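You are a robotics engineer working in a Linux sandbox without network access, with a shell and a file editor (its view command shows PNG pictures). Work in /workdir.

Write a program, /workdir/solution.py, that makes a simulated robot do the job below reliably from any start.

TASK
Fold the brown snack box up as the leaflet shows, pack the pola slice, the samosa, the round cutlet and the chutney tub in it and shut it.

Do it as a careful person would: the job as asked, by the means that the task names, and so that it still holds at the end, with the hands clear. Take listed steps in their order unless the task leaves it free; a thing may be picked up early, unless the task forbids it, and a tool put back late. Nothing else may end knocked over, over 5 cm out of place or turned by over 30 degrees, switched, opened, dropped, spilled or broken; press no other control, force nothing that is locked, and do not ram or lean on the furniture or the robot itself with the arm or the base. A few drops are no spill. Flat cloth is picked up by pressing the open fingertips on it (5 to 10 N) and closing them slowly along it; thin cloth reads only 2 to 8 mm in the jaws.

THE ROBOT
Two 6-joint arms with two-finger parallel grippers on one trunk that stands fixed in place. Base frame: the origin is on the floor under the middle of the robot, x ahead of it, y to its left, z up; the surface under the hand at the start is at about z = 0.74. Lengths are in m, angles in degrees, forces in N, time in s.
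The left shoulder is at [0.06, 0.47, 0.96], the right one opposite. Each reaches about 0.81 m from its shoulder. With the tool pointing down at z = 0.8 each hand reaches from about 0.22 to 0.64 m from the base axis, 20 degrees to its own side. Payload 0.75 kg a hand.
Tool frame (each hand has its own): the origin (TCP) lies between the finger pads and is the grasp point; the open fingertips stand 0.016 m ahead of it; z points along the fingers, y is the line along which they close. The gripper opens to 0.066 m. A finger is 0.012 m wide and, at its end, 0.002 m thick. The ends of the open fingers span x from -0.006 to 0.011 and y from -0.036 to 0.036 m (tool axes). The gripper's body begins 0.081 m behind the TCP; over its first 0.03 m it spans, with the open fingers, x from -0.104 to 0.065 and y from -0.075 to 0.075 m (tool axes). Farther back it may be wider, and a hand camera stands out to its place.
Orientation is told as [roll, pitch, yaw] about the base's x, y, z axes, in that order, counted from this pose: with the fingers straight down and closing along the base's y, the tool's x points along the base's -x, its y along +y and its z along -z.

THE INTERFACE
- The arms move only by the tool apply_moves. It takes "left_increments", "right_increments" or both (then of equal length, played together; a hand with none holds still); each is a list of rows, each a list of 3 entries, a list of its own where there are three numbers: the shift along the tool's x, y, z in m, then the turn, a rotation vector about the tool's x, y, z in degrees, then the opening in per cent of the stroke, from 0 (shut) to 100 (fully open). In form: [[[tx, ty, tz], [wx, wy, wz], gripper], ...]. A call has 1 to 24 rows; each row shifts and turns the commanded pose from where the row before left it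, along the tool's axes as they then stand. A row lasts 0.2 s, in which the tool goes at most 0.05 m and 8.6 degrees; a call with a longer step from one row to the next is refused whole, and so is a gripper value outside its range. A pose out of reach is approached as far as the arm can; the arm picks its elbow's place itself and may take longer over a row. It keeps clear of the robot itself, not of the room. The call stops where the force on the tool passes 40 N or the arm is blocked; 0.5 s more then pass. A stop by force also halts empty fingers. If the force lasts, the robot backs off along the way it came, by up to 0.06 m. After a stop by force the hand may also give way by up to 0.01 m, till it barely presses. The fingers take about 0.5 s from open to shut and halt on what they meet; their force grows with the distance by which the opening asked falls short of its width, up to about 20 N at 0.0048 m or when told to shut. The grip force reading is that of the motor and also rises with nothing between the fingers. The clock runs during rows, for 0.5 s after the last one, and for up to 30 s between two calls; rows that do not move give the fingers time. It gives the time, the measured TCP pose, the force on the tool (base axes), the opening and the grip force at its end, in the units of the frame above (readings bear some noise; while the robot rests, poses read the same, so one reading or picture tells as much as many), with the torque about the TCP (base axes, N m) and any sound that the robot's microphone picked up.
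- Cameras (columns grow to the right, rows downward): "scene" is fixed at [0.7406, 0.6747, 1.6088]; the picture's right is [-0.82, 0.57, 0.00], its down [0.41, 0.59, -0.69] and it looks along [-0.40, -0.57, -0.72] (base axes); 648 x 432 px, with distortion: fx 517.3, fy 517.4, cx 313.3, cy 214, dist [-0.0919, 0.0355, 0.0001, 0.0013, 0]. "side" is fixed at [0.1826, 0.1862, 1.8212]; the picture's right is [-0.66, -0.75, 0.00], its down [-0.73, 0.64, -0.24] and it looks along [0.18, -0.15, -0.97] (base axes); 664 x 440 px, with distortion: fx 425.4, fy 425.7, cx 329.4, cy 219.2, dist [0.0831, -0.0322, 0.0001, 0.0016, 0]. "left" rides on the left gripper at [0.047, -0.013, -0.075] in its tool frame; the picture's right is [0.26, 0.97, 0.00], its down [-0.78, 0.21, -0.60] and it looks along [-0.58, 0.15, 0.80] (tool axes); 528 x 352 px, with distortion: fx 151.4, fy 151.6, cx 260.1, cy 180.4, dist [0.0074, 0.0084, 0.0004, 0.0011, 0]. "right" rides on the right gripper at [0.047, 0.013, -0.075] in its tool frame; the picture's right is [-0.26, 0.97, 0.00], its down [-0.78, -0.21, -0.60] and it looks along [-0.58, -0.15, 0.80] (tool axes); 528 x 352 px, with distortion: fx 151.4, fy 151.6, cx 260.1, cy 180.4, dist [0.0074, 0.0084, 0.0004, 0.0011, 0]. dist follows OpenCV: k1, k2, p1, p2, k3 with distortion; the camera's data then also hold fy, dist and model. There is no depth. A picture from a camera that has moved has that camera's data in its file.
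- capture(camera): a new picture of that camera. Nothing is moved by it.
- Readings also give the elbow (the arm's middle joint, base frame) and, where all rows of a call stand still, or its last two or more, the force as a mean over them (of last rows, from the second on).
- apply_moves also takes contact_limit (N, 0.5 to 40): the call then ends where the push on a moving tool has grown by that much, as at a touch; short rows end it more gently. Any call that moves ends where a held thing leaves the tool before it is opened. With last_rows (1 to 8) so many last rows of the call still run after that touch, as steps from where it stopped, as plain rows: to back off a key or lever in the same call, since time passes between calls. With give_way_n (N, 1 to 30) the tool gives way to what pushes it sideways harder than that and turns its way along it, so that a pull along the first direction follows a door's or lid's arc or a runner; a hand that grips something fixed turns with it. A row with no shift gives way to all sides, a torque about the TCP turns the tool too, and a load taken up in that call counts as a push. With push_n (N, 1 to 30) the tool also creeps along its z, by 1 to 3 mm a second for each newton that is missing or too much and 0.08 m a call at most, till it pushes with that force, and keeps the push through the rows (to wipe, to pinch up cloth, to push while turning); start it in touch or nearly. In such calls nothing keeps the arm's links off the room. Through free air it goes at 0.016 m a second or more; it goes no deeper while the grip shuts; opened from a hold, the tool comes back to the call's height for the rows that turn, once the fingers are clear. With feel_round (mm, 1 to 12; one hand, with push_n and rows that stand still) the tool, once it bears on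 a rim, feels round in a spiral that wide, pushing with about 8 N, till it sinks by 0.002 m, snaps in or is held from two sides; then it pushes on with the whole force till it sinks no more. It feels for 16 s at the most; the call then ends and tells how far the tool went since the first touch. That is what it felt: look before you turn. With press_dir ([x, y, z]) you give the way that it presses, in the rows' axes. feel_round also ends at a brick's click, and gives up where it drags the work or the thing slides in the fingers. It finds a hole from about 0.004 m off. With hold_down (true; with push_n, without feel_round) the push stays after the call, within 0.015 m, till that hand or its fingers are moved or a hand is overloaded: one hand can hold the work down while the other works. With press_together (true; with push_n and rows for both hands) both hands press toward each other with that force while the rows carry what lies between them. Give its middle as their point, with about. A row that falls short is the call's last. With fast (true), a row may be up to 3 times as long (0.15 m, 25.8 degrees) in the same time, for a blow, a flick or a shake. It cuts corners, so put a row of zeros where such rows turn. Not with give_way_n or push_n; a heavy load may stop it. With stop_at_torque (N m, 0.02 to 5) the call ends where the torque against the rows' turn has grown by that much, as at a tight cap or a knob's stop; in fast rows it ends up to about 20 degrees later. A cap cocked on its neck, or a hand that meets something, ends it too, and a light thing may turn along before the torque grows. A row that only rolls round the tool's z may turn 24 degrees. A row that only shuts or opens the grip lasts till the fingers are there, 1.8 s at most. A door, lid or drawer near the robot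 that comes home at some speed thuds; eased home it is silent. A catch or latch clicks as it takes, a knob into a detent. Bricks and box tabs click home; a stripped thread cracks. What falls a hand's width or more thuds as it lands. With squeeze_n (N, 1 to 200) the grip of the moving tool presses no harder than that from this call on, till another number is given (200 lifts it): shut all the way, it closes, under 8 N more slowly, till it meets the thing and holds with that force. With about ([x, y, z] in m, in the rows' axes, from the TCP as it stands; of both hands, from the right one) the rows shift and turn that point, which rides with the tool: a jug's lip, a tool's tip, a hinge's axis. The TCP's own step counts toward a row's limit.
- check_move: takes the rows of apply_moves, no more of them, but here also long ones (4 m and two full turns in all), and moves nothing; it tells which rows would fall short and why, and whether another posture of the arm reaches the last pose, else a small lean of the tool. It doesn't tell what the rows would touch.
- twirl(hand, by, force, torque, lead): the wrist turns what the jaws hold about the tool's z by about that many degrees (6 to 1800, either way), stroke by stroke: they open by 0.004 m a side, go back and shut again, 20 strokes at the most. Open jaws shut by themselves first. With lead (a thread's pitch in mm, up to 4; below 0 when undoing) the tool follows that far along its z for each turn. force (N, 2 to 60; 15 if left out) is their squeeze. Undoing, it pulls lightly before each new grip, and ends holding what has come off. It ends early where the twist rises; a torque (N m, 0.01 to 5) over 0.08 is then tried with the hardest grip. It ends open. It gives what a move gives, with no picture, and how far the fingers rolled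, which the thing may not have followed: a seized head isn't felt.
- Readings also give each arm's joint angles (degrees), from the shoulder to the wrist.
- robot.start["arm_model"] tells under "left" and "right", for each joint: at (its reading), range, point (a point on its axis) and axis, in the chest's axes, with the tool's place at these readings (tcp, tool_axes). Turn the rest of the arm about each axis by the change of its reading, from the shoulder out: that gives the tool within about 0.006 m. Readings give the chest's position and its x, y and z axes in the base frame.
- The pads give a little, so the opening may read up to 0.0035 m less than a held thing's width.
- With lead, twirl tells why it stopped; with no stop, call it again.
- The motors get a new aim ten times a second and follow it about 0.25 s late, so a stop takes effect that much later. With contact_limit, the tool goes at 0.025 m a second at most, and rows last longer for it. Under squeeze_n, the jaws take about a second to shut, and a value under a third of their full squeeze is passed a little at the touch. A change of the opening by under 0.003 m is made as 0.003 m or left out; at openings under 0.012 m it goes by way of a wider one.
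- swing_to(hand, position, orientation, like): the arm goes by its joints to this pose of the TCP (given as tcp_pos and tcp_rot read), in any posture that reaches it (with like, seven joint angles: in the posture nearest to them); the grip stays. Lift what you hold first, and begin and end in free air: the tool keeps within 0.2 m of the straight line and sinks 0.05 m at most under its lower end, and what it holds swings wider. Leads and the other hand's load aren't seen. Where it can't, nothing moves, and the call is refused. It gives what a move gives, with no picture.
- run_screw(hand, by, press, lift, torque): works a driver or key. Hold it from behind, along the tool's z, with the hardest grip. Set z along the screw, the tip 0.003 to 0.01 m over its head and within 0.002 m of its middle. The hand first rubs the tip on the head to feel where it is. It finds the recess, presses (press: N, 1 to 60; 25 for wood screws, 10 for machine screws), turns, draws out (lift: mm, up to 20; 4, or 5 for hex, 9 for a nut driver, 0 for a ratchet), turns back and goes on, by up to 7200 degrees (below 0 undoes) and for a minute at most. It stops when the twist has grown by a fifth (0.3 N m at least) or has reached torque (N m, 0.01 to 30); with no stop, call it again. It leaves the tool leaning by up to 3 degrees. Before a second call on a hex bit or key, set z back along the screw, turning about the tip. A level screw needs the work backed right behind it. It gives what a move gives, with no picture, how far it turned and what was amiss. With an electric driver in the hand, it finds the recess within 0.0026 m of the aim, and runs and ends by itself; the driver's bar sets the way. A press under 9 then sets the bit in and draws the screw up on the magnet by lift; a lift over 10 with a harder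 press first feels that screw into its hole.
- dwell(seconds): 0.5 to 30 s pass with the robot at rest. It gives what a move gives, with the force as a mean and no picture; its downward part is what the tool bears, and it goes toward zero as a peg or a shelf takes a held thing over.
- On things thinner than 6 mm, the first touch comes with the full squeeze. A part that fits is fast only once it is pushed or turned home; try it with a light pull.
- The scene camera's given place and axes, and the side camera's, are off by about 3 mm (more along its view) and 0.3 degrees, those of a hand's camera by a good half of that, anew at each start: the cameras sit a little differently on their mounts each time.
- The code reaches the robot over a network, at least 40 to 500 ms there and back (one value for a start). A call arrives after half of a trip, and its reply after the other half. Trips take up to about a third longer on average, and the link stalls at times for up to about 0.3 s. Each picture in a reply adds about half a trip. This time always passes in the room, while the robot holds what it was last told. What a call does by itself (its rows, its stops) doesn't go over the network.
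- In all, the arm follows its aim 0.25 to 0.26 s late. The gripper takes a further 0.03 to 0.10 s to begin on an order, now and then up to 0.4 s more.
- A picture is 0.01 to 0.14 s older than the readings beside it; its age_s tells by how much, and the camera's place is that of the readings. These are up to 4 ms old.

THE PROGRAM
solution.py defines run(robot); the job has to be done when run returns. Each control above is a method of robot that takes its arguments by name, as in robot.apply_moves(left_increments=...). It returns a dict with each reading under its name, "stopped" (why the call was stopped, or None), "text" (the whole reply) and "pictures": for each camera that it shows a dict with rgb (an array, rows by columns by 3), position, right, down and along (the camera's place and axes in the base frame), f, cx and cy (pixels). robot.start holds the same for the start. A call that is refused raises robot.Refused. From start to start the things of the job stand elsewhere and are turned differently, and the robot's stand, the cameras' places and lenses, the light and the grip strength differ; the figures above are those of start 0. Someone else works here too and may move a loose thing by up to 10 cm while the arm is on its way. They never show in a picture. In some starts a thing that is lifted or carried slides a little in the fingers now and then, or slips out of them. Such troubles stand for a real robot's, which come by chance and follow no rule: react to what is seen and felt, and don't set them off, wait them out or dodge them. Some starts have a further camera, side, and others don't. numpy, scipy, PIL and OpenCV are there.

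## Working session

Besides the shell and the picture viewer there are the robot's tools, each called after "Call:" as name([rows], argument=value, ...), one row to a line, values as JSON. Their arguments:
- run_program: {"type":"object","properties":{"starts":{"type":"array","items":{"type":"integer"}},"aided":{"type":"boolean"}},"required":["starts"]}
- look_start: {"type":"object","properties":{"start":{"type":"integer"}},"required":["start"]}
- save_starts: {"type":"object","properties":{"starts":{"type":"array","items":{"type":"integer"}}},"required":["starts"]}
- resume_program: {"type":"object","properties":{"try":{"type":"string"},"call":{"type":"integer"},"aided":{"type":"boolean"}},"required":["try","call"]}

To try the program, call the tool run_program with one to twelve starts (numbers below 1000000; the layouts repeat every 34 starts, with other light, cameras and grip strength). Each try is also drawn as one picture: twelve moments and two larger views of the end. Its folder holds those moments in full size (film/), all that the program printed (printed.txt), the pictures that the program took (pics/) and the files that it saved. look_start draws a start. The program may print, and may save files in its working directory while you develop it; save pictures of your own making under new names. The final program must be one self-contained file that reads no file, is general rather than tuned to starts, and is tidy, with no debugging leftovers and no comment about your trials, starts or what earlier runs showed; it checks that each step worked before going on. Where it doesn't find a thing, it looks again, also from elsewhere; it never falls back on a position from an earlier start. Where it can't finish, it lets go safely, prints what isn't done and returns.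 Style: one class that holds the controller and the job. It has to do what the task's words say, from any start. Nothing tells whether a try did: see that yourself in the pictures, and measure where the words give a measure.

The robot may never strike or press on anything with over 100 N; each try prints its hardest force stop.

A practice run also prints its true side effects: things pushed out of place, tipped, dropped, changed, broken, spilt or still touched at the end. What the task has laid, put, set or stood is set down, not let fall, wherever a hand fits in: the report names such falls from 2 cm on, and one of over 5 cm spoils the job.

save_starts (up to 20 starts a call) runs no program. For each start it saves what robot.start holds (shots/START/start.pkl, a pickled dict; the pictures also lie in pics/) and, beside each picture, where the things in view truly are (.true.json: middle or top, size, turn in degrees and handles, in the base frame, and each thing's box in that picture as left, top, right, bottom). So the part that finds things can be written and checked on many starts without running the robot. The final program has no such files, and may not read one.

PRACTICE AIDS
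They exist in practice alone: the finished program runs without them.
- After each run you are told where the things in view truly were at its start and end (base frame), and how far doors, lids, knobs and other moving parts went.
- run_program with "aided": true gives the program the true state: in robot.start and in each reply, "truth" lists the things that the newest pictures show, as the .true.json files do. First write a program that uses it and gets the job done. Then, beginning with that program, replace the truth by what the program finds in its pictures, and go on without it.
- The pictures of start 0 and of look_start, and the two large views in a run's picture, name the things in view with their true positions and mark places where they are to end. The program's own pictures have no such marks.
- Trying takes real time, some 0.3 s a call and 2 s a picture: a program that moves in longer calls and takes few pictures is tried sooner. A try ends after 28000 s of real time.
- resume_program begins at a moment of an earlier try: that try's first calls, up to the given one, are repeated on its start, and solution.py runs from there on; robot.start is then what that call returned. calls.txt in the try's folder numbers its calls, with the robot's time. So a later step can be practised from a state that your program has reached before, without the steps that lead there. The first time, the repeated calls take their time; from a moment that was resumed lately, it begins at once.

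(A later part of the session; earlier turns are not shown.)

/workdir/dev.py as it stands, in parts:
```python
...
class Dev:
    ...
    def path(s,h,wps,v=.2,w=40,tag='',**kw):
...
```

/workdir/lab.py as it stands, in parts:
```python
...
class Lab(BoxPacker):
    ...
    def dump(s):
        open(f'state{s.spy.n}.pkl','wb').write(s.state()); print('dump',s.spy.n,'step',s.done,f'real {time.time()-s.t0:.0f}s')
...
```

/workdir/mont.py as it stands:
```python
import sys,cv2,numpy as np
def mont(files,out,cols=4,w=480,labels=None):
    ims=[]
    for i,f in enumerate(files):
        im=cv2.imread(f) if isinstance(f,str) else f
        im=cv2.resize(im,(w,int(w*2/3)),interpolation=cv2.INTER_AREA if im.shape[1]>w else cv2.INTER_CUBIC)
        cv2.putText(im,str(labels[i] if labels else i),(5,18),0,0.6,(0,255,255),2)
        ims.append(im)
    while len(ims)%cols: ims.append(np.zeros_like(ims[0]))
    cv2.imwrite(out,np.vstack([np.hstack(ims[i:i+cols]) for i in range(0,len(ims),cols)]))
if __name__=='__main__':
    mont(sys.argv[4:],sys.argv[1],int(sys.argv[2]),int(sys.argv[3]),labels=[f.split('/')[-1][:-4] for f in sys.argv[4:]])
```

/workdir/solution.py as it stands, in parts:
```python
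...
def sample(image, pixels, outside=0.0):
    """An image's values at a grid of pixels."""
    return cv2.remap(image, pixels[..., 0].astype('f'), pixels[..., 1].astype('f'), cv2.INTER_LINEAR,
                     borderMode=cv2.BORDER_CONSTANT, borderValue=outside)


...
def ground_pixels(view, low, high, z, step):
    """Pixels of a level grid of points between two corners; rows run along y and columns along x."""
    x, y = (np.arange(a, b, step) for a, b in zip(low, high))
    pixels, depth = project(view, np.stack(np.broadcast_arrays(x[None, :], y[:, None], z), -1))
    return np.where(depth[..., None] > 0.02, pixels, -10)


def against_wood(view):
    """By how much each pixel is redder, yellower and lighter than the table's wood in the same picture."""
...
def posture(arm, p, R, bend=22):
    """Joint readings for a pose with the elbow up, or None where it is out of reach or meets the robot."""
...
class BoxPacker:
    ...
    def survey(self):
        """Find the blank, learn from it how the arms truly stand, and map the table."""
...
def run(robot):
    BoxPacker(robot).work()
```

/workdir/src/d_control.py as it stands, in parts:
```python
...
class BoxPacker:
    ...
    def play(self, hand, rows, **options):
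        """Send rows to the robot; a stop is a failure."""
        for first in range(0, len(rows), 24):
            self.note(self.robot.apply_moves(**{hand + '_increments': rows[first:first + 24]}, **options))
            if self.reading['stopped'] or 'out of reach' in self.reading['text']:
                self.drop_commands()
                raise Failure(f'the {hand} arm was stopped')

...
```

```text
truly, at the end (base frame, m): brown snack box middle [0.384, 0.032, 0.741], turned 1.0 degrees; pola slice middle [0.436, 0.077, 0.754], turned -118.0 degrees; brown snack box inside top [0.384, 0.033, 0.743], turned 1.0 degrees; round cutlet middle [0.427, -0.011, 0.752], turned -60.0 degrees; chutney tub middle [0.346, -0.007, 0.754], turned -75.0 degrees; small white board middle [0.428, -0.197, 0.745], turned -90.0 degrees; green napkin middle [0.638, -0.414, 0.763], its own corners [[0.653, -0.417, 0.741], [0.671, -0.31, 0.741], [0.606, -0.345, 0.754], [0.621, -0.533, 0.741]], 23% lying open; brown snack box wall top middle [0.386, -0.067, 0.79], turned to 79.8 degrees (shut 90.0, open 0.0); brown snack box left front ear middle [0.318, -0.067, 0.766], turned to 89.6 degrees (shut 90.0, open 0.0)
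truly, parts that move: brown snack box left front ear turns from 90 (shut) to 0 (open) degrees: -0 at the start, -27.9 to 153.1 on the way, 89.6 at the end; brown snack box left side turns from 90 (shut) to 0 (open) degrees: 0 at the start, 0 to 146.9 on the way, 89.6 at the end; brown snack box front wall turns from 90 (shut) to 0 (open) degrees: -0 at the start, -0.2 to 90.6 on the way, 89.5 at the end; brown snack box wall top turns from 90 (shut) to 0 (open) degrees: -0 at the start, -0.9 to 97.4 on the way, 79.8 at the end; brown snack box inner wall turns from 90 (shut) to 0 (open) degrees: 0 at the start, -0.7 to 110.9 on the way, 99.2 at the end; brown snack box left back ear turns from 90 (shut) to 0 (open) degrees: 0 at the start, -27.9 to 156.7 on the way, 90.1 at the end; brown snack box back wall turns from 90 (shut) to 0 (open) degrees: -0 at the start, -0.7 to 90.5 on the way, 87.5 at the end; brown snack box right front ear turns from 90 (shut) to 0 (open) degrees: -0 at the start, -27.9 to 150.3 on the way, 89.6 at the end
The box is folded, packed and shut.

start 2037: the program ran to its end; ended at 1671 s after 925 calls; force stops 1, the hardest at 40 N; side effects: none; picture: runs/146_start2037/film.png
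truly, at the start (base frame, m): brown snack box middle [0.475, 0.173, 0.741], turned -12.0 degrees; pola slice middle [0.681, -0.237, 0.761], turned -94.0 degrees; brown snack box inside top [0.475, 0.175, 0.743], turned -12.0 degrees; samosa middle [0.598, -0.233, 0.759], turned -94.0 degrees; round cutlet middle [0.514, -0.227, 0.759], turned 86.0 degrees; chutney tub middle [0.431, -0.222, 0.761], turned -94.0 degrees; brown snack box left front ear middle [0.331, 0.073, 0.741], turned to -0.0 degrees (shut 90.0, open 0.0); brown snack box left side middle [0.356, 0.198, 0.741], turned to 0.0 degrees (shut 90.0, open 0.0); brown snack box front wall middle [0.449, 0.05, 0.741], turned to -0.0 degrees (shut 90.0, open 0.0); brown snack box wall top middle [0.444, 0.023, 0.741], turned to -0.0 degrees (shut 90.0, open 0.0); brown snack box inner wall middle [0.438, -0.003, 0.741], turned to 0.0 degrees (shut 90.0, open 0.0); brown snack box left back ear middle [0.382, 0.32, 0.741], turned to 0.0 degrees (shut 90.0, open 0.0); brown snack box back wall middle [0.5, 0.296, 0.741], turned to -0.0 degrees (shut 90.0, open 0.0); brown snack box right front ear middle [0.567, 0.024, 0.741], turned to -0.0 degrees (shut 90.0, open 0.0); brown snack box right side middle [0.593, 0.149, 0.741], turned to 0.0 degrees (shut 90.0, open 0.0); small white board middle [0.556, -0.23, 0.745], turned -94.0 degrees
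truly, at the end (base frame, m): brown snack box middle [0.391, 0.025, 0.741], turned 0.0 degrees; brown snack box inside top [0.391, 0.027, 0.743], turned 0.0 degrees; samosa middle [0.352, 0.065, 0.752], turned -17.0 degrees; chutney tub middle [0.352, -0.016, 0.754], turned -64.0 degrees; small white board middle [0.556, -0.23, 0.745], turned -94.0 degrees; brown snack box wall top middle [0.392, -0.073, 0.79], turned to 81.9 degrees (shut 90.0, open 0.0); brown snack box left front ear middle [0.324, -0.074, 0.766], turned to 89.6 degrees (shut 90.0, open 0.0); brown snack box front wall middle [0.392, -0.077, 0.766], turned to 89.6 degrees (shut 90.0, open 0.0)
truly, parts that move: brown snack box left front ear turns from 90 (shut) to 0 (open) degrees: -0 at the start, -27.4 to 153.2 on the way, 89.6 at the end; brown snack box left side turns from 90 (shut) to 0 (open) degrees: 0 at the start, -0.1 to 146.7 on the way, 89.5 at the end; brown snack box front wall turns from 90 (shut) to 0 (open) degrees: -0 at the start, -0.2 to 90.9 on the way, 89.6 at the end; brown snack box wall top turns from 90 (shut) to 0 (open) degrees: -0 at the start, -1.1 to 97.5 on the way, 81.9 at the end; brown snack box inner wall turns from 90 (shut) to 0 (open) degrees: 0 at the start, -0.7 to 110.9 on the way, 98.5 at the end; brown snack box left back ear turns from 90 (shut) to 0 (open) degrees: 0 at the start, -27.5 to 157.9 on the way, 90.1 at the end; brown snack box back wall turns from 90 (shut) to 0 (open) degrees: -0 at the start, -0.8 to 90.5 on the way, 87.5 at the end; brown snack box right front ear turns from 90 (shut) to 0 (open) degrees: -0 at the start, -36.4 to 145.6 on the way, 89.6 at the end
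The box is folded, packed and shut.

start 2038: the program ran to its end; ended at 1415 s after 912 calls; force stops 1, the hardest at 40 N; side effects: none; picture: runs/146_start2038/film.png
truly, at the start (base frame, m): brown snack box middle [0.401, 0.105, 0.741], turned -9.0 degrees; pola slice middle [0.55, -0.157, 0.761], turned -86.0 degrees; brown snack box inside top [0.401, 0.107, 0.743], turned -9.0 degrees; samosa middle [0.468, -0.164, 0.759], turned -86.0 degrees; round cutlet middle [0.384, -0.17, 0.759], turned 94.0 degrees; chutney tub middle [0.301, -0.176, 0.761], turned -86.0 degrees; brown snack box left side middle [0.282, 0.125, 0.741], turned to 0.0 degrees (shut 90.0, open 0.0); small white board middle [0.425, -0.167, 0.745], turned -86.0 degrees; brown snack box front wall middle [0.38, -0.019, 0.741], turned to -0.0 degrees (shut 90.0, open 0.0); brown snack box left front ear middle [0.261, -0.001, 0.741], turned to -0.0 degrees (shut 90.0, open 0.0); brown snack box wall top middle [0.376, -0.046, 0.741], turned to -0.0 degrees (shut 90.0, open 0.0); brown snack box inner wall middle [0.372, -0.072, 0.741], turned to 0.0 degrees (shut 90.0, open 0.0); brown snack box back wall middle [0.421, 0.229, 0.741], turned to -0.0 degrees (shut 90.0, open 0.0); brown snack box right side middle [0.52, 0.086, 0.741], turned to 0.0 degrees (shut 90.0, open 0.0); brown snack box left back ear middle [0.302, 0.248, 0.741], turned to 0.0 degrees (shut 90.0, open 0.0); brown snack box right front ear middle [0.499, -0.04, 0.741], turned to -0.0 degrees (shut 90.0, open 0.0)
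truly, at the end (base frame, m): brown snack box middle [0.386, 0.031, 0.741], turned -1.0 degrees; pola slice middle [0.44, 0.076, 0.754], turned -120.0 degrees; brown snack box inside top [0.386, 0.033, 0.743], turned -1.0 degrees; round cutlet middle [0.428, -0.013, 0.752], turned 3.0 degrees; chutney tub middle [0.345, -0.008, 0.754], turned -73.0 degrees; small white board middle [0.425, -0.167, 0.745], turned -86.0 degrees; green napkin middle [0.638, -0.414, 0.763], its own corners [[0.653, -0.417, 0.741], [0.671, -0.31, 0.741], [0.606, -0.345, 0.754], [0.621, -0.533, 0.741]], 23% lying open; brown snack box wall top middle [0.384, -0.067, 0.79], turned to 79.9 degrees (shut 90.0, open 0.0)
truly, parts that move: brown snack box left side turns from 90 (shut) to 0 (open) degrees: 0 at the start, 0 to 152.3 on the way, 89.7 at the end; brown snack box front wall turns from 90 (shut) to 0 (open) degrees: -0 at the start, -0.2 to 90.6 on the way, 89.5 at the end; brown snack box left front ear turns from 90 (shut) to 0 (open) degrees: -0 at the start, -50.4 to 152.1 on the way, 89.6 at the end; brown snack box wall top turns from 90 (shut) to 0 (open) degrees: -0 at the start, -0.1 to 97.4 on the way, 79.9 at the end; brown snack box inner wall turns from 90 (shut) to 0 (open) degrees: 0 at the start, -0.1 to 109.9 on the way, 99.1 at the end; brown snack box back wall turns from 90 (shut) to 0 (open) degrees: -0 at the start, -0.9 to 90.5 on the way, 87.5 at the end; brown snack box right side turns from 90 (shut) to 0 (open) degrees: 0 at the start, 0 to 147.9 on the way, 89.6 at the end; brown snack box left back ear turns from 90 (shut) to 0 (open) degrees: 0 at the start, -50.3 to 155.2 on the way, 89.4 at the end
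The box is folded, packed and shut.

start 2039: the program ran to its end; ended at 1488 s after 938 calls; force stops 0; side effects: none; picture: runs/146_start2039/film.png
truly, at the start (base frame, m): brown snack box middle [0.428, 0.066, 0.741], turned -15.0 degrees; pola slice middle [0.684, -0.278, 0.761], turned -100.0 degrees; brown snack box inside top [0.428, 0.068, 0.743], turned -15.0 degrees; samosa middle [0.603, -0.264, 0.759], turned -100.0 degrees; round cutlet middle [0.52, -0.25, 0.759], turned 80.0 degrees; chutney tub middle [0.438, -0.236, 0.761], turned -100.0 degrees; brown snack box left side middle [0.311, 0.098, 0.741], turned to 0.0 degrees (shut 90.0, open 0.0); brown snack box left front ear middle [0.278, -0.026, 0.741], turned to -0.0 degrees (shut 90.0, open 0.0); brown snack box front wall middle [0.395, -0.055, 0.741], turned to -0.0 degrees (shut 90.0, open 0.0); brown snack box wall top middle [0.388, -0.082, 0.741], turned to -0.0 degrees (shut 90.0, open 0.0); brown snack box inner wall middle [0.381, -0.108, 0.741], turned to 0.0 degrees (shut 90.0, open 0.0); brown snack box left back ear middle [0.344, 0.218, 0.741], turned to 0.0 degrees (shut 90.0, open 0.0); brown snack box back wall middle [0.46, 0.188, 0.741], turned to -0.0 degrees (shut 90.0, open 0.0); brown snack box right side middle [0.544, 0.035, 0.741], turned to 0.0 degrees (shut 90.0, open 0.0); brown snack box right front ear middle [0.511, -0.088, 0.741], turned to -0.0 degrees (shut 90.0, open 0.0); brown snack box right back ear middle [0.577, 0.156, 0.741], turned to 0.0 degrees (shut 90.0, open 0.0)
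truly, at the end (base frame, m): brown snack box middle [0.39, 0.022, 0.741], turned 0.0 degrees; brown snack box inside top [0.39, 0.024, 0.743], turned 0.0 degrees; chutney tub middle [0.35, -0.018, 0.754], turned -85.0 degrees; small white board middle [0.561, -0.258, 0.745], turned -100.0 degrees; brown snack box wall top middle [0.389, -0.076, 0.79], turned to 80.3 degrees (shut 90.0, open 0.0); brown snack box front wall middle [0.389, -0.08, 0.766], turned to 89.5 degrees (shut 90.0, open 0.0); brown snack box inner wall middle [0.389, -0.073, 0.767], turned to 99.2 degrees (shut 90.0, open 0.0)
truly, parts that move: brown snack box left side turns from 90 (shut) to 0 (open) degrees: 0 at the start, -0.1 to 155.4 on the way, 89.8 at the end; brown snack box left front ear turns from 90 (shut) to 0 (open) degrees: -0 at the start, -61.3 to 151.7 on the way, 89.6 at the end; brown snack box front wall turns from 90 (shut) to 0 (open) degrees: -0 at the start, -0.2 to 90.5 on the way, 89.5 at the end; brown snack box wall top turns from 90 (shut) to 0 (open) degrees: -0 at the start, -0.4 to 97.5 on the way, 80.3 at the end; brown snack box inner wall turns from 90 (shut) to 0 (open) degrees: 0 at the start, -0.6 to 110.5 on the way, 99.2 at the end; brown snack box left back ear turns from 90 (shut) to 0 (open) degrees: 0 at the start, -61.2 to 156.6 on the way, 89.4 at the end; brown snack box back wall turns from 90 (shut) to 0 (open) degrees: -0 at the start, -0.6 to 90.5 on the way, 87.5 at the end; brown snack box right side turns from 90 (shut) to 0 (open) degrees: 0 at the start, 0 to 149 on the way, 89.6 at the end
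The box is folded, packed and shut.

start 2040: the program ran to its end; ended at 1601 s after 929 calls; force stops 1, the hardest at 45 N; side effects: none; picture: runs/146_start2040/film.png
truly, at the start (base frame, m): brown snack box middle [0.388, 0.13, 0.741], turned 22.0 degrees; pola slice middle [0.659, -0.175, 0.761], turned -89.0 degrees; brown snack box inside top [0.387, 0.132, 0.743], turned 22.0 degrees; samosa middle [0.577, -0.178, 0.759], turned -89.0 degrees; round cutlet middle [0.492, -0.18, 0.759], turned 91.0 degrees; chutney tub middle [0.409, -0.182, 0.761], turned -89.0 degrees; brown snack box left front ear middle [0.322, -0.033, 0.741], turned to -0.0 degrees (shut 90.0, open 0.0); brown snack box left side middle [0.275, 0.086, 0.741], turned to 0.0 degrees (shut 90.0, open 0.0); brown snack box inner wall middle [0.454, -0.037, 0.741], turned to 0.0 degrees (shut 90.0, open 0.0); brown snack box back wall middle [0.341, 0.247, 0.741], turned to -0.0 degrees (shut 90.0, open 0.0); brown snack box left back ear middle [0.23, 0.202, 0.741], turned to 0.0 degrees (shut 90.0, open 0.0); brown snack box wall top middle [0.444, -0.012, 0.741], turned to -0.0 degrees (shut 90.0, open 0.0); brown snack box front wall middle [0.434, 0.013, 0.741], turned to -0.0 degrees (shut 90.0, open 0.0); brown snack box right side middle [0.5, 0.174, 0.741], turned to 0.0 degrees (shut 90.0, open 0.0); small white board middle [0.534, -0.179, 0.745], turned -89.0 degrees; brown snack box right back ear middle [0.454, 0.291, 0.741], turned to 0.0 degrees (shut 90.0, open 0.0)
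truly, at the end (base frame, m): brown snack box middle [0.388, 0.025, 0.741], turned 0.0 degrees; brown snack box inside top [0.388, 0.027, 0.743], turned 0.0 degrees; samosa middle [0.343, 0.066, 0.752], turned 15.0 degrees; round cutlet middle [0.432, -0.021, 0.752], turned 17.0 degrees; chutney tub middle [0.349, -0.016, 0.754], turned -58.0 degrees; green napkin middle [0.638, -0.414, 0.763], its own corners [[0.653, -0.417, 0.741], [0.671, -0.31, 0.741], [0.606, -0.345, 0.754], [0.621, -0.533, 0.741]], 23% lying open; brown snack box wall top middle [0.388, -0.073, 0.79], turned to 79.8 degrees (shut 90.0, open 0.0); small white board middle [0.534, -0.179, 0.745], turned -89.0 degrees; brown snack box left front ear middle [0.321, -0.073, 0.766], turned to 89.6 degrees (shut 90.0, open 0.0)
truly, parts that move: brown snack box left front ear turns from 90 (shut) to 0 (open) degrees: -0 at the start, -25.6 to 153.6 on the way, 89.6 at the end; brown snack box left side turns from 90 (shut) to 0 (open) degrees: 0 at the start, 0 to 146 on the way, 89.6 at the end; brown snack box inner wall turns from 90 (shut) to 0 (open) degrees: 0 at the start, -0.8 to 111.1 on the way, 99.2 at the end; brown snack box back wall turns from 90 (shut) to 0 (open) degrees: -0 at the start, -0.4 to 90.5 on the way, 87.5 at the end; brown snack box left back ear turns from 90 (shut) to 0 (open) degrees: 0 at the start, -25.7 to 157 on the way, 90.1 at the end; brown snack box wall top turns from 90 (shut) to 0 (open) degrees: -0 at the start, -1 to 97.2 on the way, 79.8 at the end; brown snack box front wall turns from 90 (shut) to 0 (open) degrees: -0 at the start, -0.2 to 90.7 on the way, 89.5 at the end; brown snack box right side turns from 90 (shut) to 0 (open) degrees: 0 at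 the start, 0 to 147.7 on the way, 89.6 at the end
The box is folded, packed and shut.

start 2041: the program ran to its end; ended at 1726 s after 1010 calls; force stops 1, the hardest at 40 N; side effects: none; picture: runs/146_start2041/film.png
truly, at the start (base frame, m): brown snack box middle [0.453, 0.095, 0.741], turned -8.0 degrees; pola slice middle [0.338, -0.275, 0.761], turned 97.0 degrees; brown snack box inside top [0.453, 0.097, 0.743], turned -8.0 degrees; samosa middle [0.42, -0.264, 0.759], turned 97.0 degrees; round cutlet middle [0.504, -0.255, 0.759], turned -83.0 degrees; chutney tub middle [0.587, -0.245, 0.761], turned 97.0 degrees; brown snack box left side middle [0.333, 0.113, 0.741], turned to 0.0 degrees (shut 90.0, open 0.0); brown snack box left front ear middle [0.315, -0.013, 0.741], turned to -0.0 degrees (shut 90.0, open 0.0); brown snack box front wall middle [0.434, -0.029, 0.741], turned to -0.0 degrees (shut 90.0, open 0.0); brown snack box wall top middle [0.43, -0.056, 0.741], turned to -0.0 degrees (shut 90.0, open 0.0); small white board middle [0.463, -0.259, 0.745], turned 97.0 degrees; brown snack box inner wall middle [0.426, -0.083, 0.741], turned to 0.0 degrees (shut 90.0, open 0.0); brown snack box left back ear middle [0.351, 0.237, 0.741], turned to 0.0 degrees (shut 90.0, open 0.0); brown snack box back wall middle [0.471, 0.22, 0.741], turned to -0.0 degrees (shut 90.0, open 0.0); brown snack box right side middle [0.572, 0.078, 0.741], turned to 0.0 degrees (shut 90.0, open 0.0); brown snack box right front ear middle [0.553, -0.048, 0.741], turned to -0.0 degrees (shut 90.0, open 0.0)
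truly, at the end (base frame, m): brown snack box middle [0.387, 0.03, 0.741], turned 0.0 degrees; pola slice middle [0.428, 0.071, 0.754], turned -94.0 degrees; brown snack box inside top [0.387, 0.031, 0.743], turned 0.0 degrees; samosa middle [0.351, 0.071, 0.752], turned -12.0 degrees; small white board middle [0.463, -0.259, 0.745], turned 97.0 degrees; green napkin middle [0.588, -0.463, 0.763], its own corners [[0.603, -0.467, 0.741], [0.621, -0.36, 0.741], [0.556, -0.395, 0.754], [0.571, -0.583, 0.741]], 23% lying open; brown snack box wall top middle [0.386, -0.069, 0.79], turned to 81.3 degrees (shut 90.0, open 0.0); brown snack box left front ear middle [0.319, -0.068, 0.766], turned to 89.6 degrees (shut 90.0, open 0.0)
truly, parts that move: brown snack box left side turns from 90 (shut) to 0 (open) degrees: 0 at the start, 0 to 146.6 on the way, 89.6 at the end; brown snack box left front ear turns from 90 (shut) to 0 (open) degrees: -0 at the start, -27.9 to 153.2 on the way, 89.6 at the end; brown snack box front wall turns from 90 (shut) to 0 (open) degrees: -0 at the start, -0.2 to 90.6 on the way, 89.5 at the end; brown snack box wall top turns from 90 (shut) to 0 (open) degrees: -0 at the start, -0 to 98.1 on the way, 81.3 at the end; brown snack box inner wall turns from 90 (shut) to 0 (open) degrees: 0 at the start, 0 to 111.3 on the way, 97.7 at the end; brown snack box left back ear turns from 90 (shut) to 0 (open) degrees: 0 at the start, -27.9 to 157.1 on the way, 89.7 at the end; brown snack box back wall turns from 90 (shut) to 0 (open) degrees: -0 at the start, -0.4 to 90.5 on the way, 87.5 at the end; brown snack box right side turns from 90 (shut) to 0 (open) degrees: 0 at the start, 0 to 148.6 on the way, 89.6 at the end
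The box is folded, packed and shut.
```

View /workdir/runs/146_start2035/film.png

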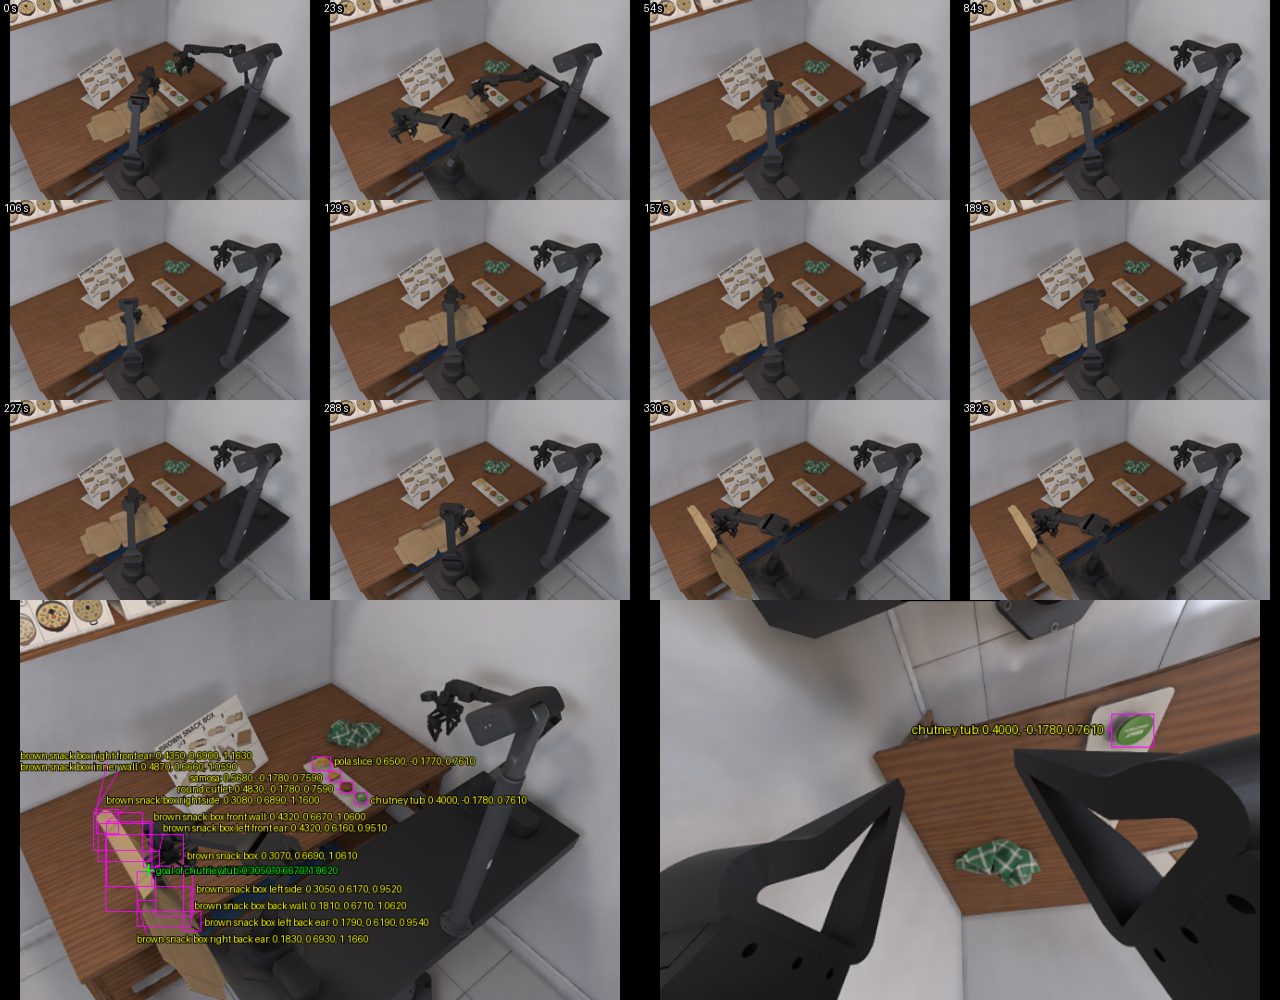

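```bash
cd /workdir; sed -n 60,125p runs/146_start2035/calls.txt | tr '\n' ';' | sed 's/apply_moves/a/g; s/capture/C/g'; echo; ls runs/146_start2035/pics | grep png | tr '\n' ' '; ls runs/146_start2035
```

```text
60 113.7 s a;61 114.5 s a;62 114.6 s C;63 116.2 s a;64 117.0 s a;65 117.8 s a;66 118.7 s a;67 120.7 s a;68 121.7 s a;69 122.7 s a;70 129.4 s a;71 132.6 s a;72 135.0 s a;73 136.7 s a;74 136.8 s C;75 136.9 s C;76 137.1 s C;77 140.0 s a;78 140.9 s a;79 141.0 s C;80 142.5 s a;81 143.3 s a;82 144.1 s a;83 145.0 s a;84 145.8 s a;85 148.0 s a;86 149.0 s a;87 150.0 s a;88 156.7 s a;89 158.9 s a;90 159.8 s swing_to;91 162.2 s a;92 163.8 s a;93 163.9 s C;94 164.1 s C;95 164.3 s C;96 167.4 s a;97 168.2 s a;98 168.3 s C;99 169.9 s a;100 170.8 s a;101 173.1 s a;102 174.1 s a;103 175.1 s a;104 181.8 s a;105 185.0 s a;106 187.4 s a;107 189.1 s a;108 189.2 s C;109 189.3 s C;110 189.5 s C;111 192.6 s a;112 193.5 s a;113 193.6 s C;114 195.1 s a;115 196.0 s a;116 196.8 s a;117 198.8 s a;118 199.8 s a;119 200.8 s a;120 207.9 s a;121 211.1 s a;122 213.6 s a;123 215.2 s a;124 215.4 s C;125 215.6 s C;
000_left.png 000_right.png 000_scene.png 000_side.png 006_scene.png 007_side.png 010_right.png 012_right.png 016_right.png 019_right.png 023_left.png 025_left.png 029_left.png 032_left.png 034_left.png 037_left.png 039_left.png 045_left.png 046_scene.png 047_side.png 049_left.png 054_left.png 055_scene.png 056_side.png 060_scene.png 061_side.png 063_left.png 066_left.png 071_left.png 072_scene.png 073_side.png 077_left.png 092_left.png 093_scene.png 094_side.png 097_left.png 113_left.png 114_scene.png 115_side.png 118_left.png 130_left.png 131_scene.png 132_side.png 135_left.png 148_left.png 149_scene.png 150_side.png 153_left.png 172_left.png 173_scene.png 174_side.png 176_left.png 181_left.png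 184_left.png 201_left.png 202_scene.png 203_side.png 206_left.png 207_scene.png 208_side.png 222_left.png 223_scene.png 224_side.png 227_scene.png 228_side.png 230_left.png 233_scene.png 234_side.png 236_left.png 239_scene.png 240_side.png 242_left.png 245_scene.png 246_side.png 248_left.png 251_scene.png 252_side.png 254_left.png calls.txt
film
film.png
pics
printed.txt
solution.py
```

```bash
cd /workdir && sed -n 138,200p runs/146_start2035/calls.txt | tr '\n' ';' | sed 's/apply_moves/a/g; s/capture/C/g'; cd runs/146_start2035/pics && python3 /workdir/mont.py /workdir/v/m.png 4 450 007_side.png 056_side.png 073_side.png 150_side.png 174_side.png 176_left.png 181_left.png 184_left.png 201_left.png 202_scene.png 203_side.png 206_left.png 222_left.png 223_scene.png 224_side.png 228_side.png
```

```text
138 230.1 s a;139 231.5 s a;140 233.0 s a;141 234.2 s a;142 237.7 s a;143 239.2 s a;144 241.8 s a;145 243.4 s a;146 243.6 s C;147 243.7 s C;148 243.9 s C;149 246.9 s a;150 247.1 s C;151 252.0 s a;152 254.6 s a;153 257.5 s a;154 257.6 s C;155 259.8 s a;156 260.6 s a;157 260.7 s C;158 262.1 s a;159 263.1 s a;160 264.0 s a;161 264.8 s a;162 266.4 s a;163 267.5 s a;164 269.2 s a;165 270.4 s a;166 271.7 s a;167 272.9 s a;168 274.7 s a;169 278.1 s a;170 279.2 s a;171 281.8 s a;172 283.4 s a;173 283.6 s C;174 283.7 s C;175 283.9 s C;176 286.6 s a;177 287.5 s a;178 287.6 s C;179 287.8 s C;180 288.0 s C;181 290.4 s a;182 291.2 s a;183 292.4 s a;184 293.2 s a;185 294.2 s a;186 296.5 s a;187 297.5 s a;188 298.6 s a;189 301.2 s a;190 304.4 s a;191 306.8 s a;192 308.5 s a;193 308.6 s C;194 308.8 s C;195 308.9 s C;196 313.2 s a;197 316.9 s a;198 317.0 s C;199 317.1 s C;200 322.0 s a;
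```

View /workdir/v/m.png

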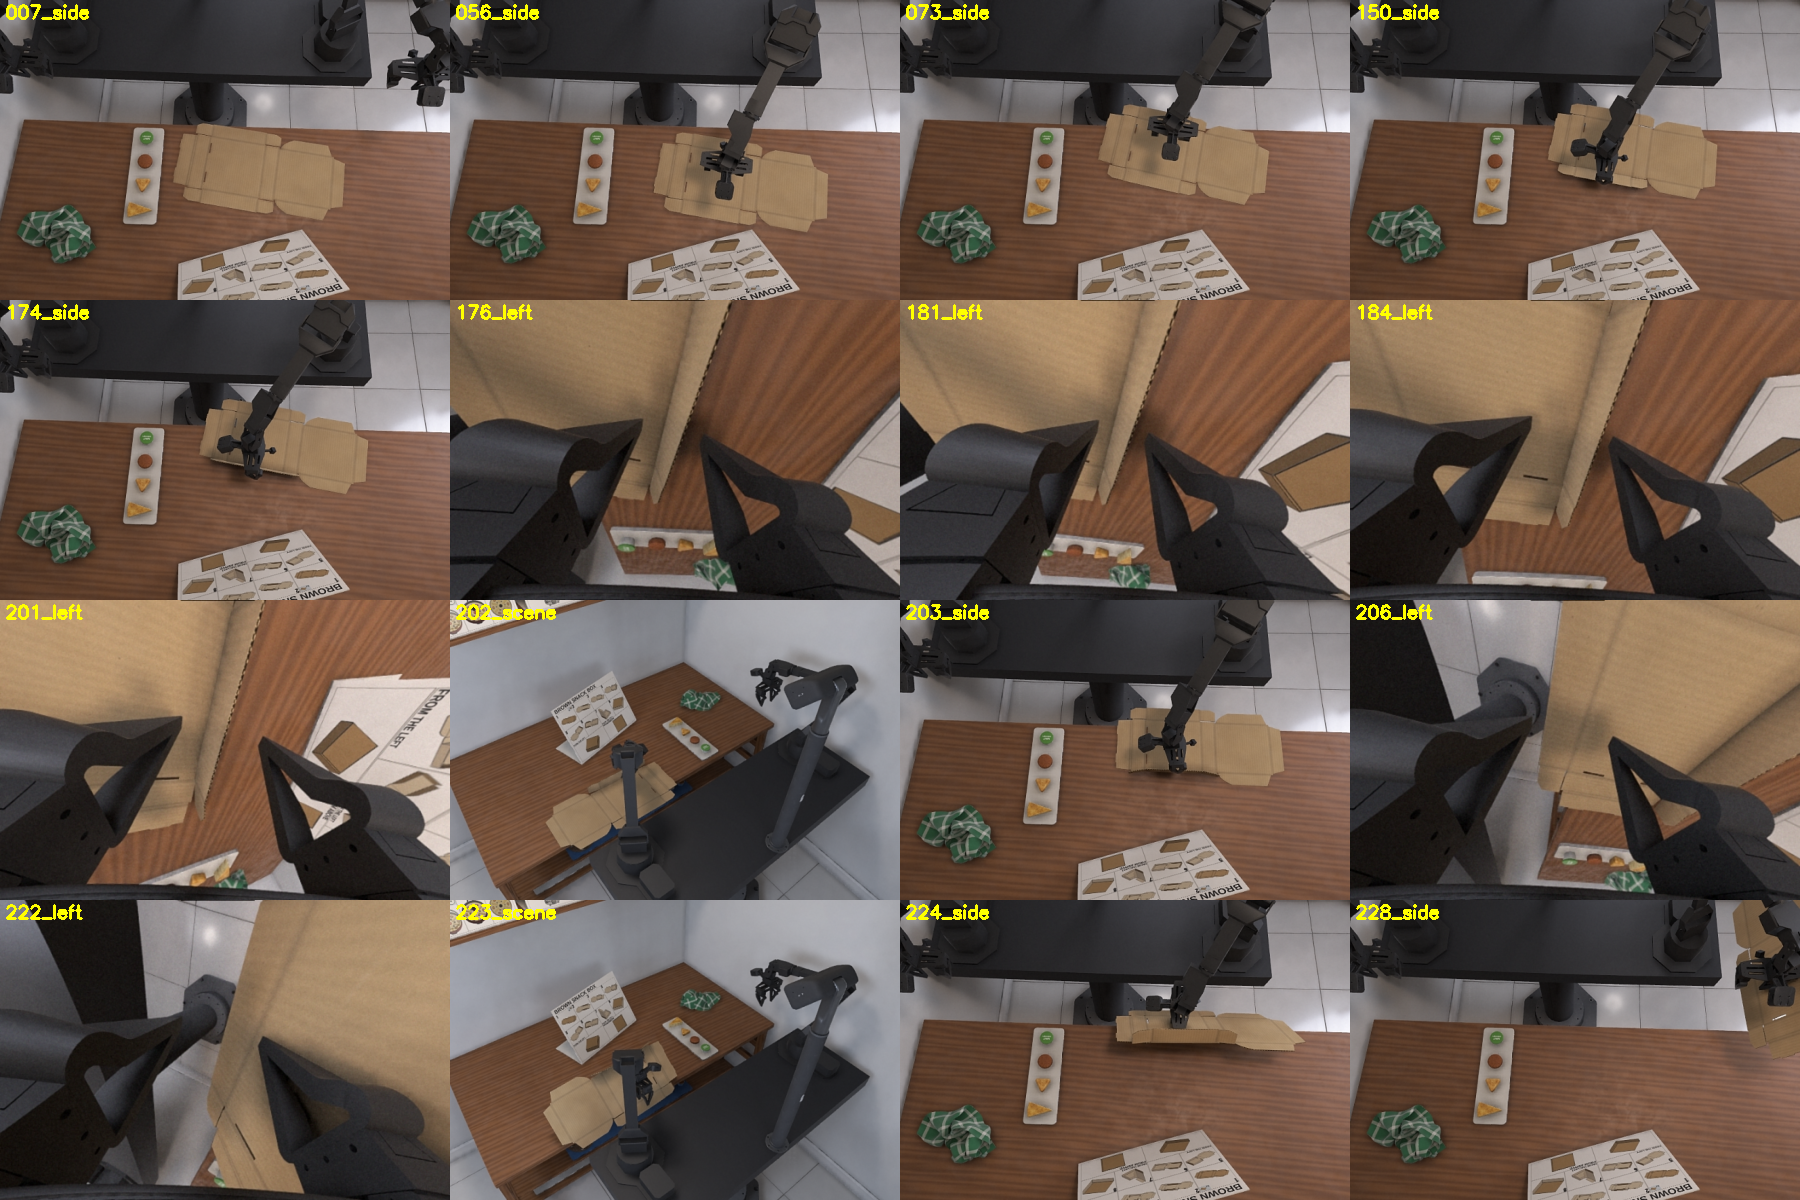

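```bash
cd /workdir && cat runs/146_start2035/pics/010_right.json | head -c 700; echo; cat > replay_survey.py <<'EOF'
import pickle, sys, glob, json, numpy as np, cv2
sys.path.insert(0,'/workdir')
import solution as S
from types import SimpleNamespace
from PIL import Image
def load(f):
    d=json.load(open(f[:-4]+'.json')); d['rgb']=np.array(Image.open(f).convert('RGB')); return d
def replay(run):
    files=sorted(glob.glob(f'{run}/pics/*.png'),key=lambda f:int(f.split('/')[-1].split('_')[0]))
    n=int(run.split('start')[1]); start=dict(pickle.load(open(f'shots/{n%34}/start.pkl','rb')))
    first={f.split('_')[-1][:-4]:load(f) for f in files if f.split('/')[-1].startswith('000_')}
    start['pictures']={k:(start['pictures'][k] if k in S.HANDS else v) for k,v in first.items()}
    rest=[f for f in files if not f.split('/')[-1].startswith('000_')]
    class P(S.BoxPacker):
        def sync(s,h): pass
        def travel(s,hand,p,R,*a,**k):
            q=S.posture(s.arms[hand],p,R,8)
            if q is not None: s.arms[hand].q=s.arms[hand].aim=q
        def picture(s,c):
            f=rest.pop(0); assert c in f.split('/')[-1],(c,f); return load(f)
    s=P(SimpleNamespace(start=start,Refused=KeyError)); got={}
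    old=S.map_table
    def spy(views,box): got.update(views=views,box=box); return old(views,box)
    S.map_table=spy
    try: s.survey()
    finally: S.map_table=old
    return s,got
if __name__=='__main__':
    s,got=replay(sys.argv[1]); print(s.table_edge,s.box['p'])
    low,high=np.array([0.1,-0.5]),np.array([0.9,0.9]); tiles=[]
    for v in got['views']:
        px=S.ground_pixels(v,low,high,S.TABLE,.004); im=S.sample(v['rgb'],px).astype('u1')[...,::-1].copy()
        w=S.sample(cv2.erode(v['brown']*(S.against_wood(v)[0]>-0.12),np.ones((3,3))),px)>.5
        cs,_=cv2.findContours(w.astype('u1'),1,2); cv2.drawContours(im,cs,-1,(0,255,0),1)
        c=int((s.table_edge-.1)/.004); im[::4,c]=(0,0,255); tiles.append(im)
    while len(tiles)%6: tiles.append(tiles[0]*0)
    cv2.imwrite('v/m.png',cv2.resize(np.vstack([np.hstack(tiles[i:i+6]) for i in range(0,len(tiles),6)]),None,fx=1.4,fy=1.4))
EOF
python3 replay_survey.py runs/146_start2035
```

```text
{"position": [0.4036, -0.0463, 0.9613], "right": [-0.575, 0.8169, 0.0454], "down": [0.5855, 0.3722, 0.7202], "along": [0.5714, 0.4408, -0.6923], "f": 151.4, "cx": 260.1, "cy": 180.4, "fy": 151.6, "dist": [0.0074, 0.0084, 0.0004, 0.0011, 0], "model": "radial", "age_s": 0.028}
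0.24000000000000002 [0.48622599 0.13665138 0.7415    ]
```

View /workdir/v/m.png

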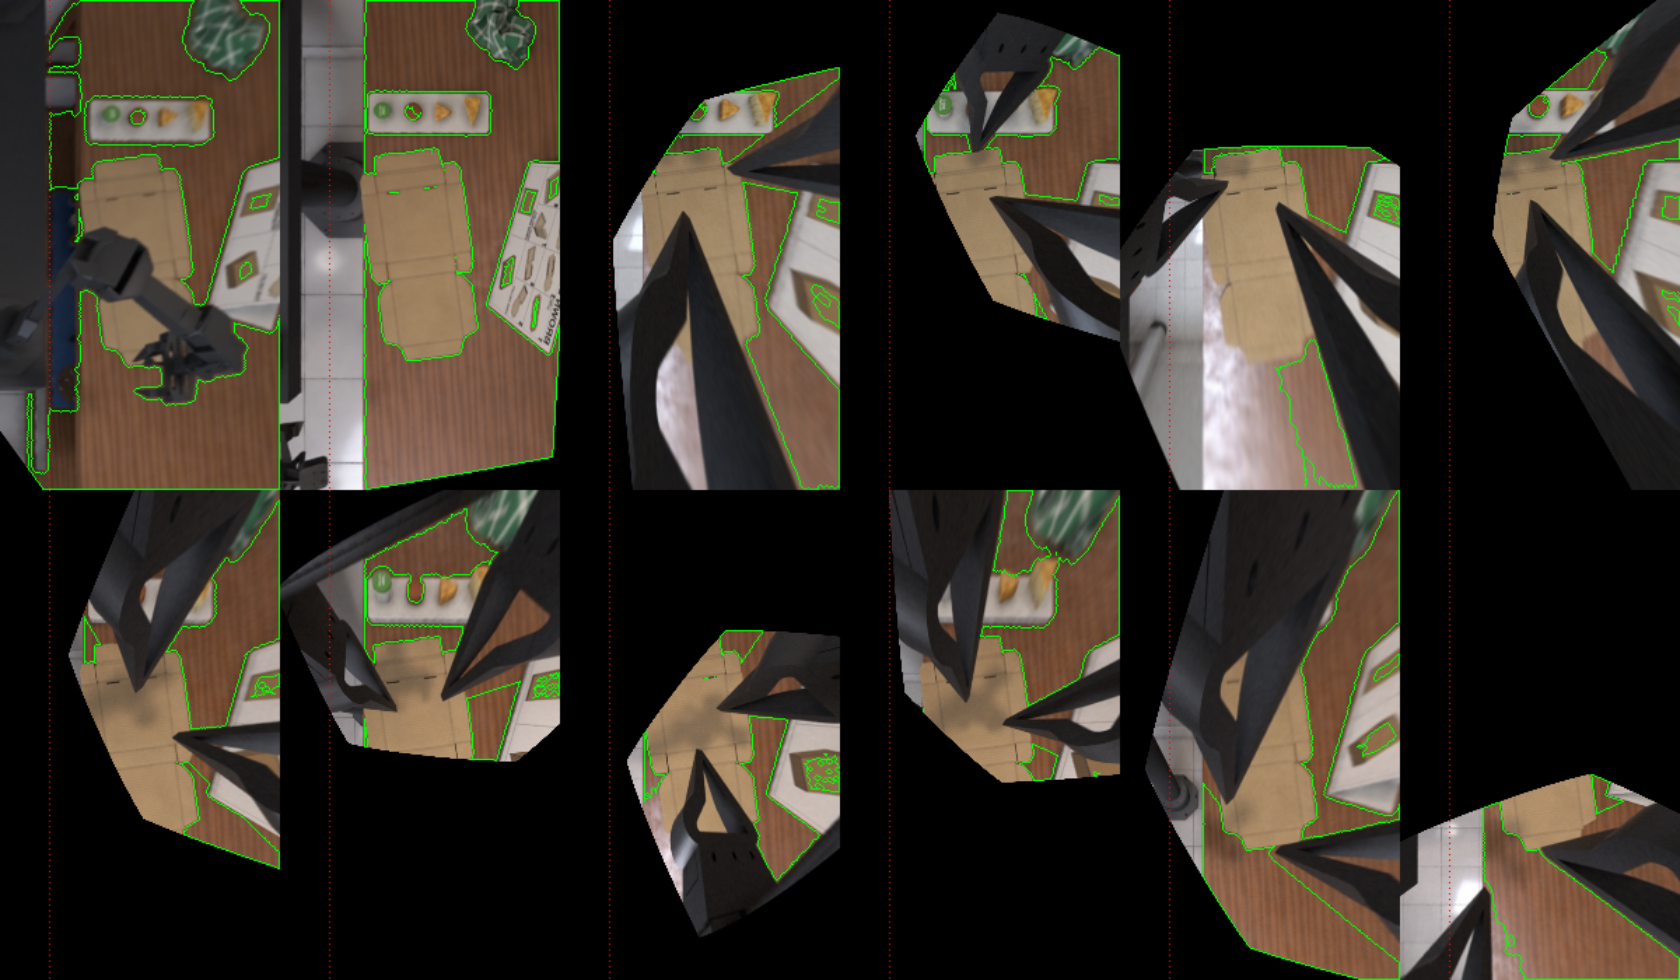

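```bash
cd /workdir && ls -d runs/1[34]*_start* | sed 's/runs.//' | tr '\n' ' '; cat > cache_surveys.py <<'EOF'
from replay_survey import *
import os
os.makedirs('surv',exist_ok=True)
for run in sys.argv[1:]:
    out='surv/'+run.split('/')[-1]+'.pkl'
    if os.path.exists(out): continue
    try: s,got=replay(run)
    except Exception as e: print(run,repr(e)[:80]); continue
    low,high=np.array([0.1,-0.5]),np.array([0.9,0.9]); vs=[]
    for v in got['views']:
        px=S.ground_pixels(v,low,high,S.TABLE,.005)
        vs.append(dict(pos=v['position'],fixed=v['tool'] is None,wood=S.sample(cv2.erode(v['brown']*(S.against_wood(v)[0]>-0.12),np.ones((3,3))),px)>.5,rgb=S.sample(v['rgb'],px).astype('u1')))
    pickle.dump(dict(views=vs,edge=s.table_edge),open(out,'wb'))
EOF
(python3 cache_surveys.py runs/141_start* runs/143_start* runs/140_start* runs/139_start* & python3 cache_surveys.py runs/142_start* runs/146_start*; wait) ; ls surv | wc -l; grep -h "touch\| press [0-9]" runs/141_start104[23]/out.txt | cut -c1-110 | head -24
```

```text
130_start29 131_start29 132_start29 133_start29 134_start32 135_start26 136_start1020 136_start1021 136_start1022 136_start1023 136_start1024 136_start1025 136_start1026 136_start1027 136_start1028 136_start1029 136_start1030 136_start1031 137_start1024 137_start1032 137_start1033 137_start1034 137_start1035 137_start1036 137_start1037 137_start1038 137_start1039 137_start1040 137_start1041 137_start1045 138_start1024 139_start1024 140_start1024 141_start1033 141_start1037 141_start1042 141_start1043 141_start1044 141_start1046 141_start1047 141_start1048 141_start1049 141_start1050 141_start1051 141_start1052 142_start2018 142_start2019 142_start2020 142_start2021 142_start2022 142_start2023 142_start2024 142_start2025 142_start2026 142_start2027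 142_start2028 142_start2029 143_start2019 145_start2019 146_start2030 146_start2031 146_start2032 146_start2033 146_start2034 146_start2035 146_start2036 146_start2037 146_start2038 146_start2039 146_start2040 146_start2041 runs/140_start1024 KeyError('left')
runs/139_start1024 KeyError('left')
37
 39 touch -0.07 (1, 0) 37 -3.1 l 121,68,18 e 1,1,1 F 5,0,11 o 53.5 T=398,132,-22
 40 press 18 l 121,68,18 e 1,1,1 F 4,0,20 o 53.5 
 41 press 27 l 121,68,18 e 2,1,1 F -7,1,25 o 53.5 
 53 touch -0.035 (1, 0) 37 -3.0 l 120,31,18 e 1,-1,1 F -6,0,10 o 52.3 T=394,133,-22
 54 press 18 l 121,31,18 e 2,-1,0 F -6,2,19 o 51.6 
 55 press 27 l 121,31,18 e 2,-1,0 F -6,0,26 o 51.6 
 72 touch -0.035 (1, 0) 37 -3.0 l 119,32,18 e 0,0,0 F 5,0,12 o 49.9 T=388,134,-22
 73 press 18 l 119,32,18 e 0,0,0 F 5,-1,20 o 49.9 
 74 press 22 l 119,32,18 e 0,0,0 F 7,-1,23 o 49.9 
 90 touch 0.0 (1, 0) 37 -3.0 l 116,-4,18 e -2,-1,0 F -6,3,7 o 46.8 fs=24
 91 press 18 l 115,-4,18 e -3,-1,0 F 4,-1,18 o 46.8 
 92 press 22 l 116,-4,18 e -3,-1,0 F -2,1,20 o 46.8 
108 touch 0.0 (1, 0) 37 -3.0 l 118,-3,18 e 0,0,0 F 3,-1,13 o 46.3 T=381,137,-21
109 press 18 l 118,-2,18 e 0,1,0 F 2,-2,21 o 46.3 
110 press 22 l 118,-2,18 e 0,1,0 F -2,1,22 o 46.1 
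175 touch 0.0 (-1, 0) 42 -3.1 l -123,-2,17 e -4,1,0 F -2,0,17 o 51.6 T=402,266,-1
176 press 18 l -123,-2,18 e -4,1,0 F 2,-3,19 o 51.4 
177 press 27 l -123,-2,18 e -4,1,0 F 5,-2,32 o 51.1 
193 touch 0.0 (-1, 0) 42 -3.0 l -121,-3,17 e -2,0,-1 F 0,2,15 o 48.0 T=401,264,-2
194 press 18 l -121,-3,17 e -2,0,-1 F 3,2,23 o 48.2 
195 press 22 l -121,-3,17 e -2,0,-1 F 3,0,26 o 48.2 
323 touch 0.0 (-1, 0) 42 -3.2 l 1,-178,16 e -2,0,-1 F -1,0,8 o 51.8 T=407,262,-1
324 press 18 l 1,-178,16 e -2,0,-1 F 1,-3,20 o 51.8 
325 press 27 l 1,-178,17 e -2,0,-1 F 2,-2,29 o 51.8 
```

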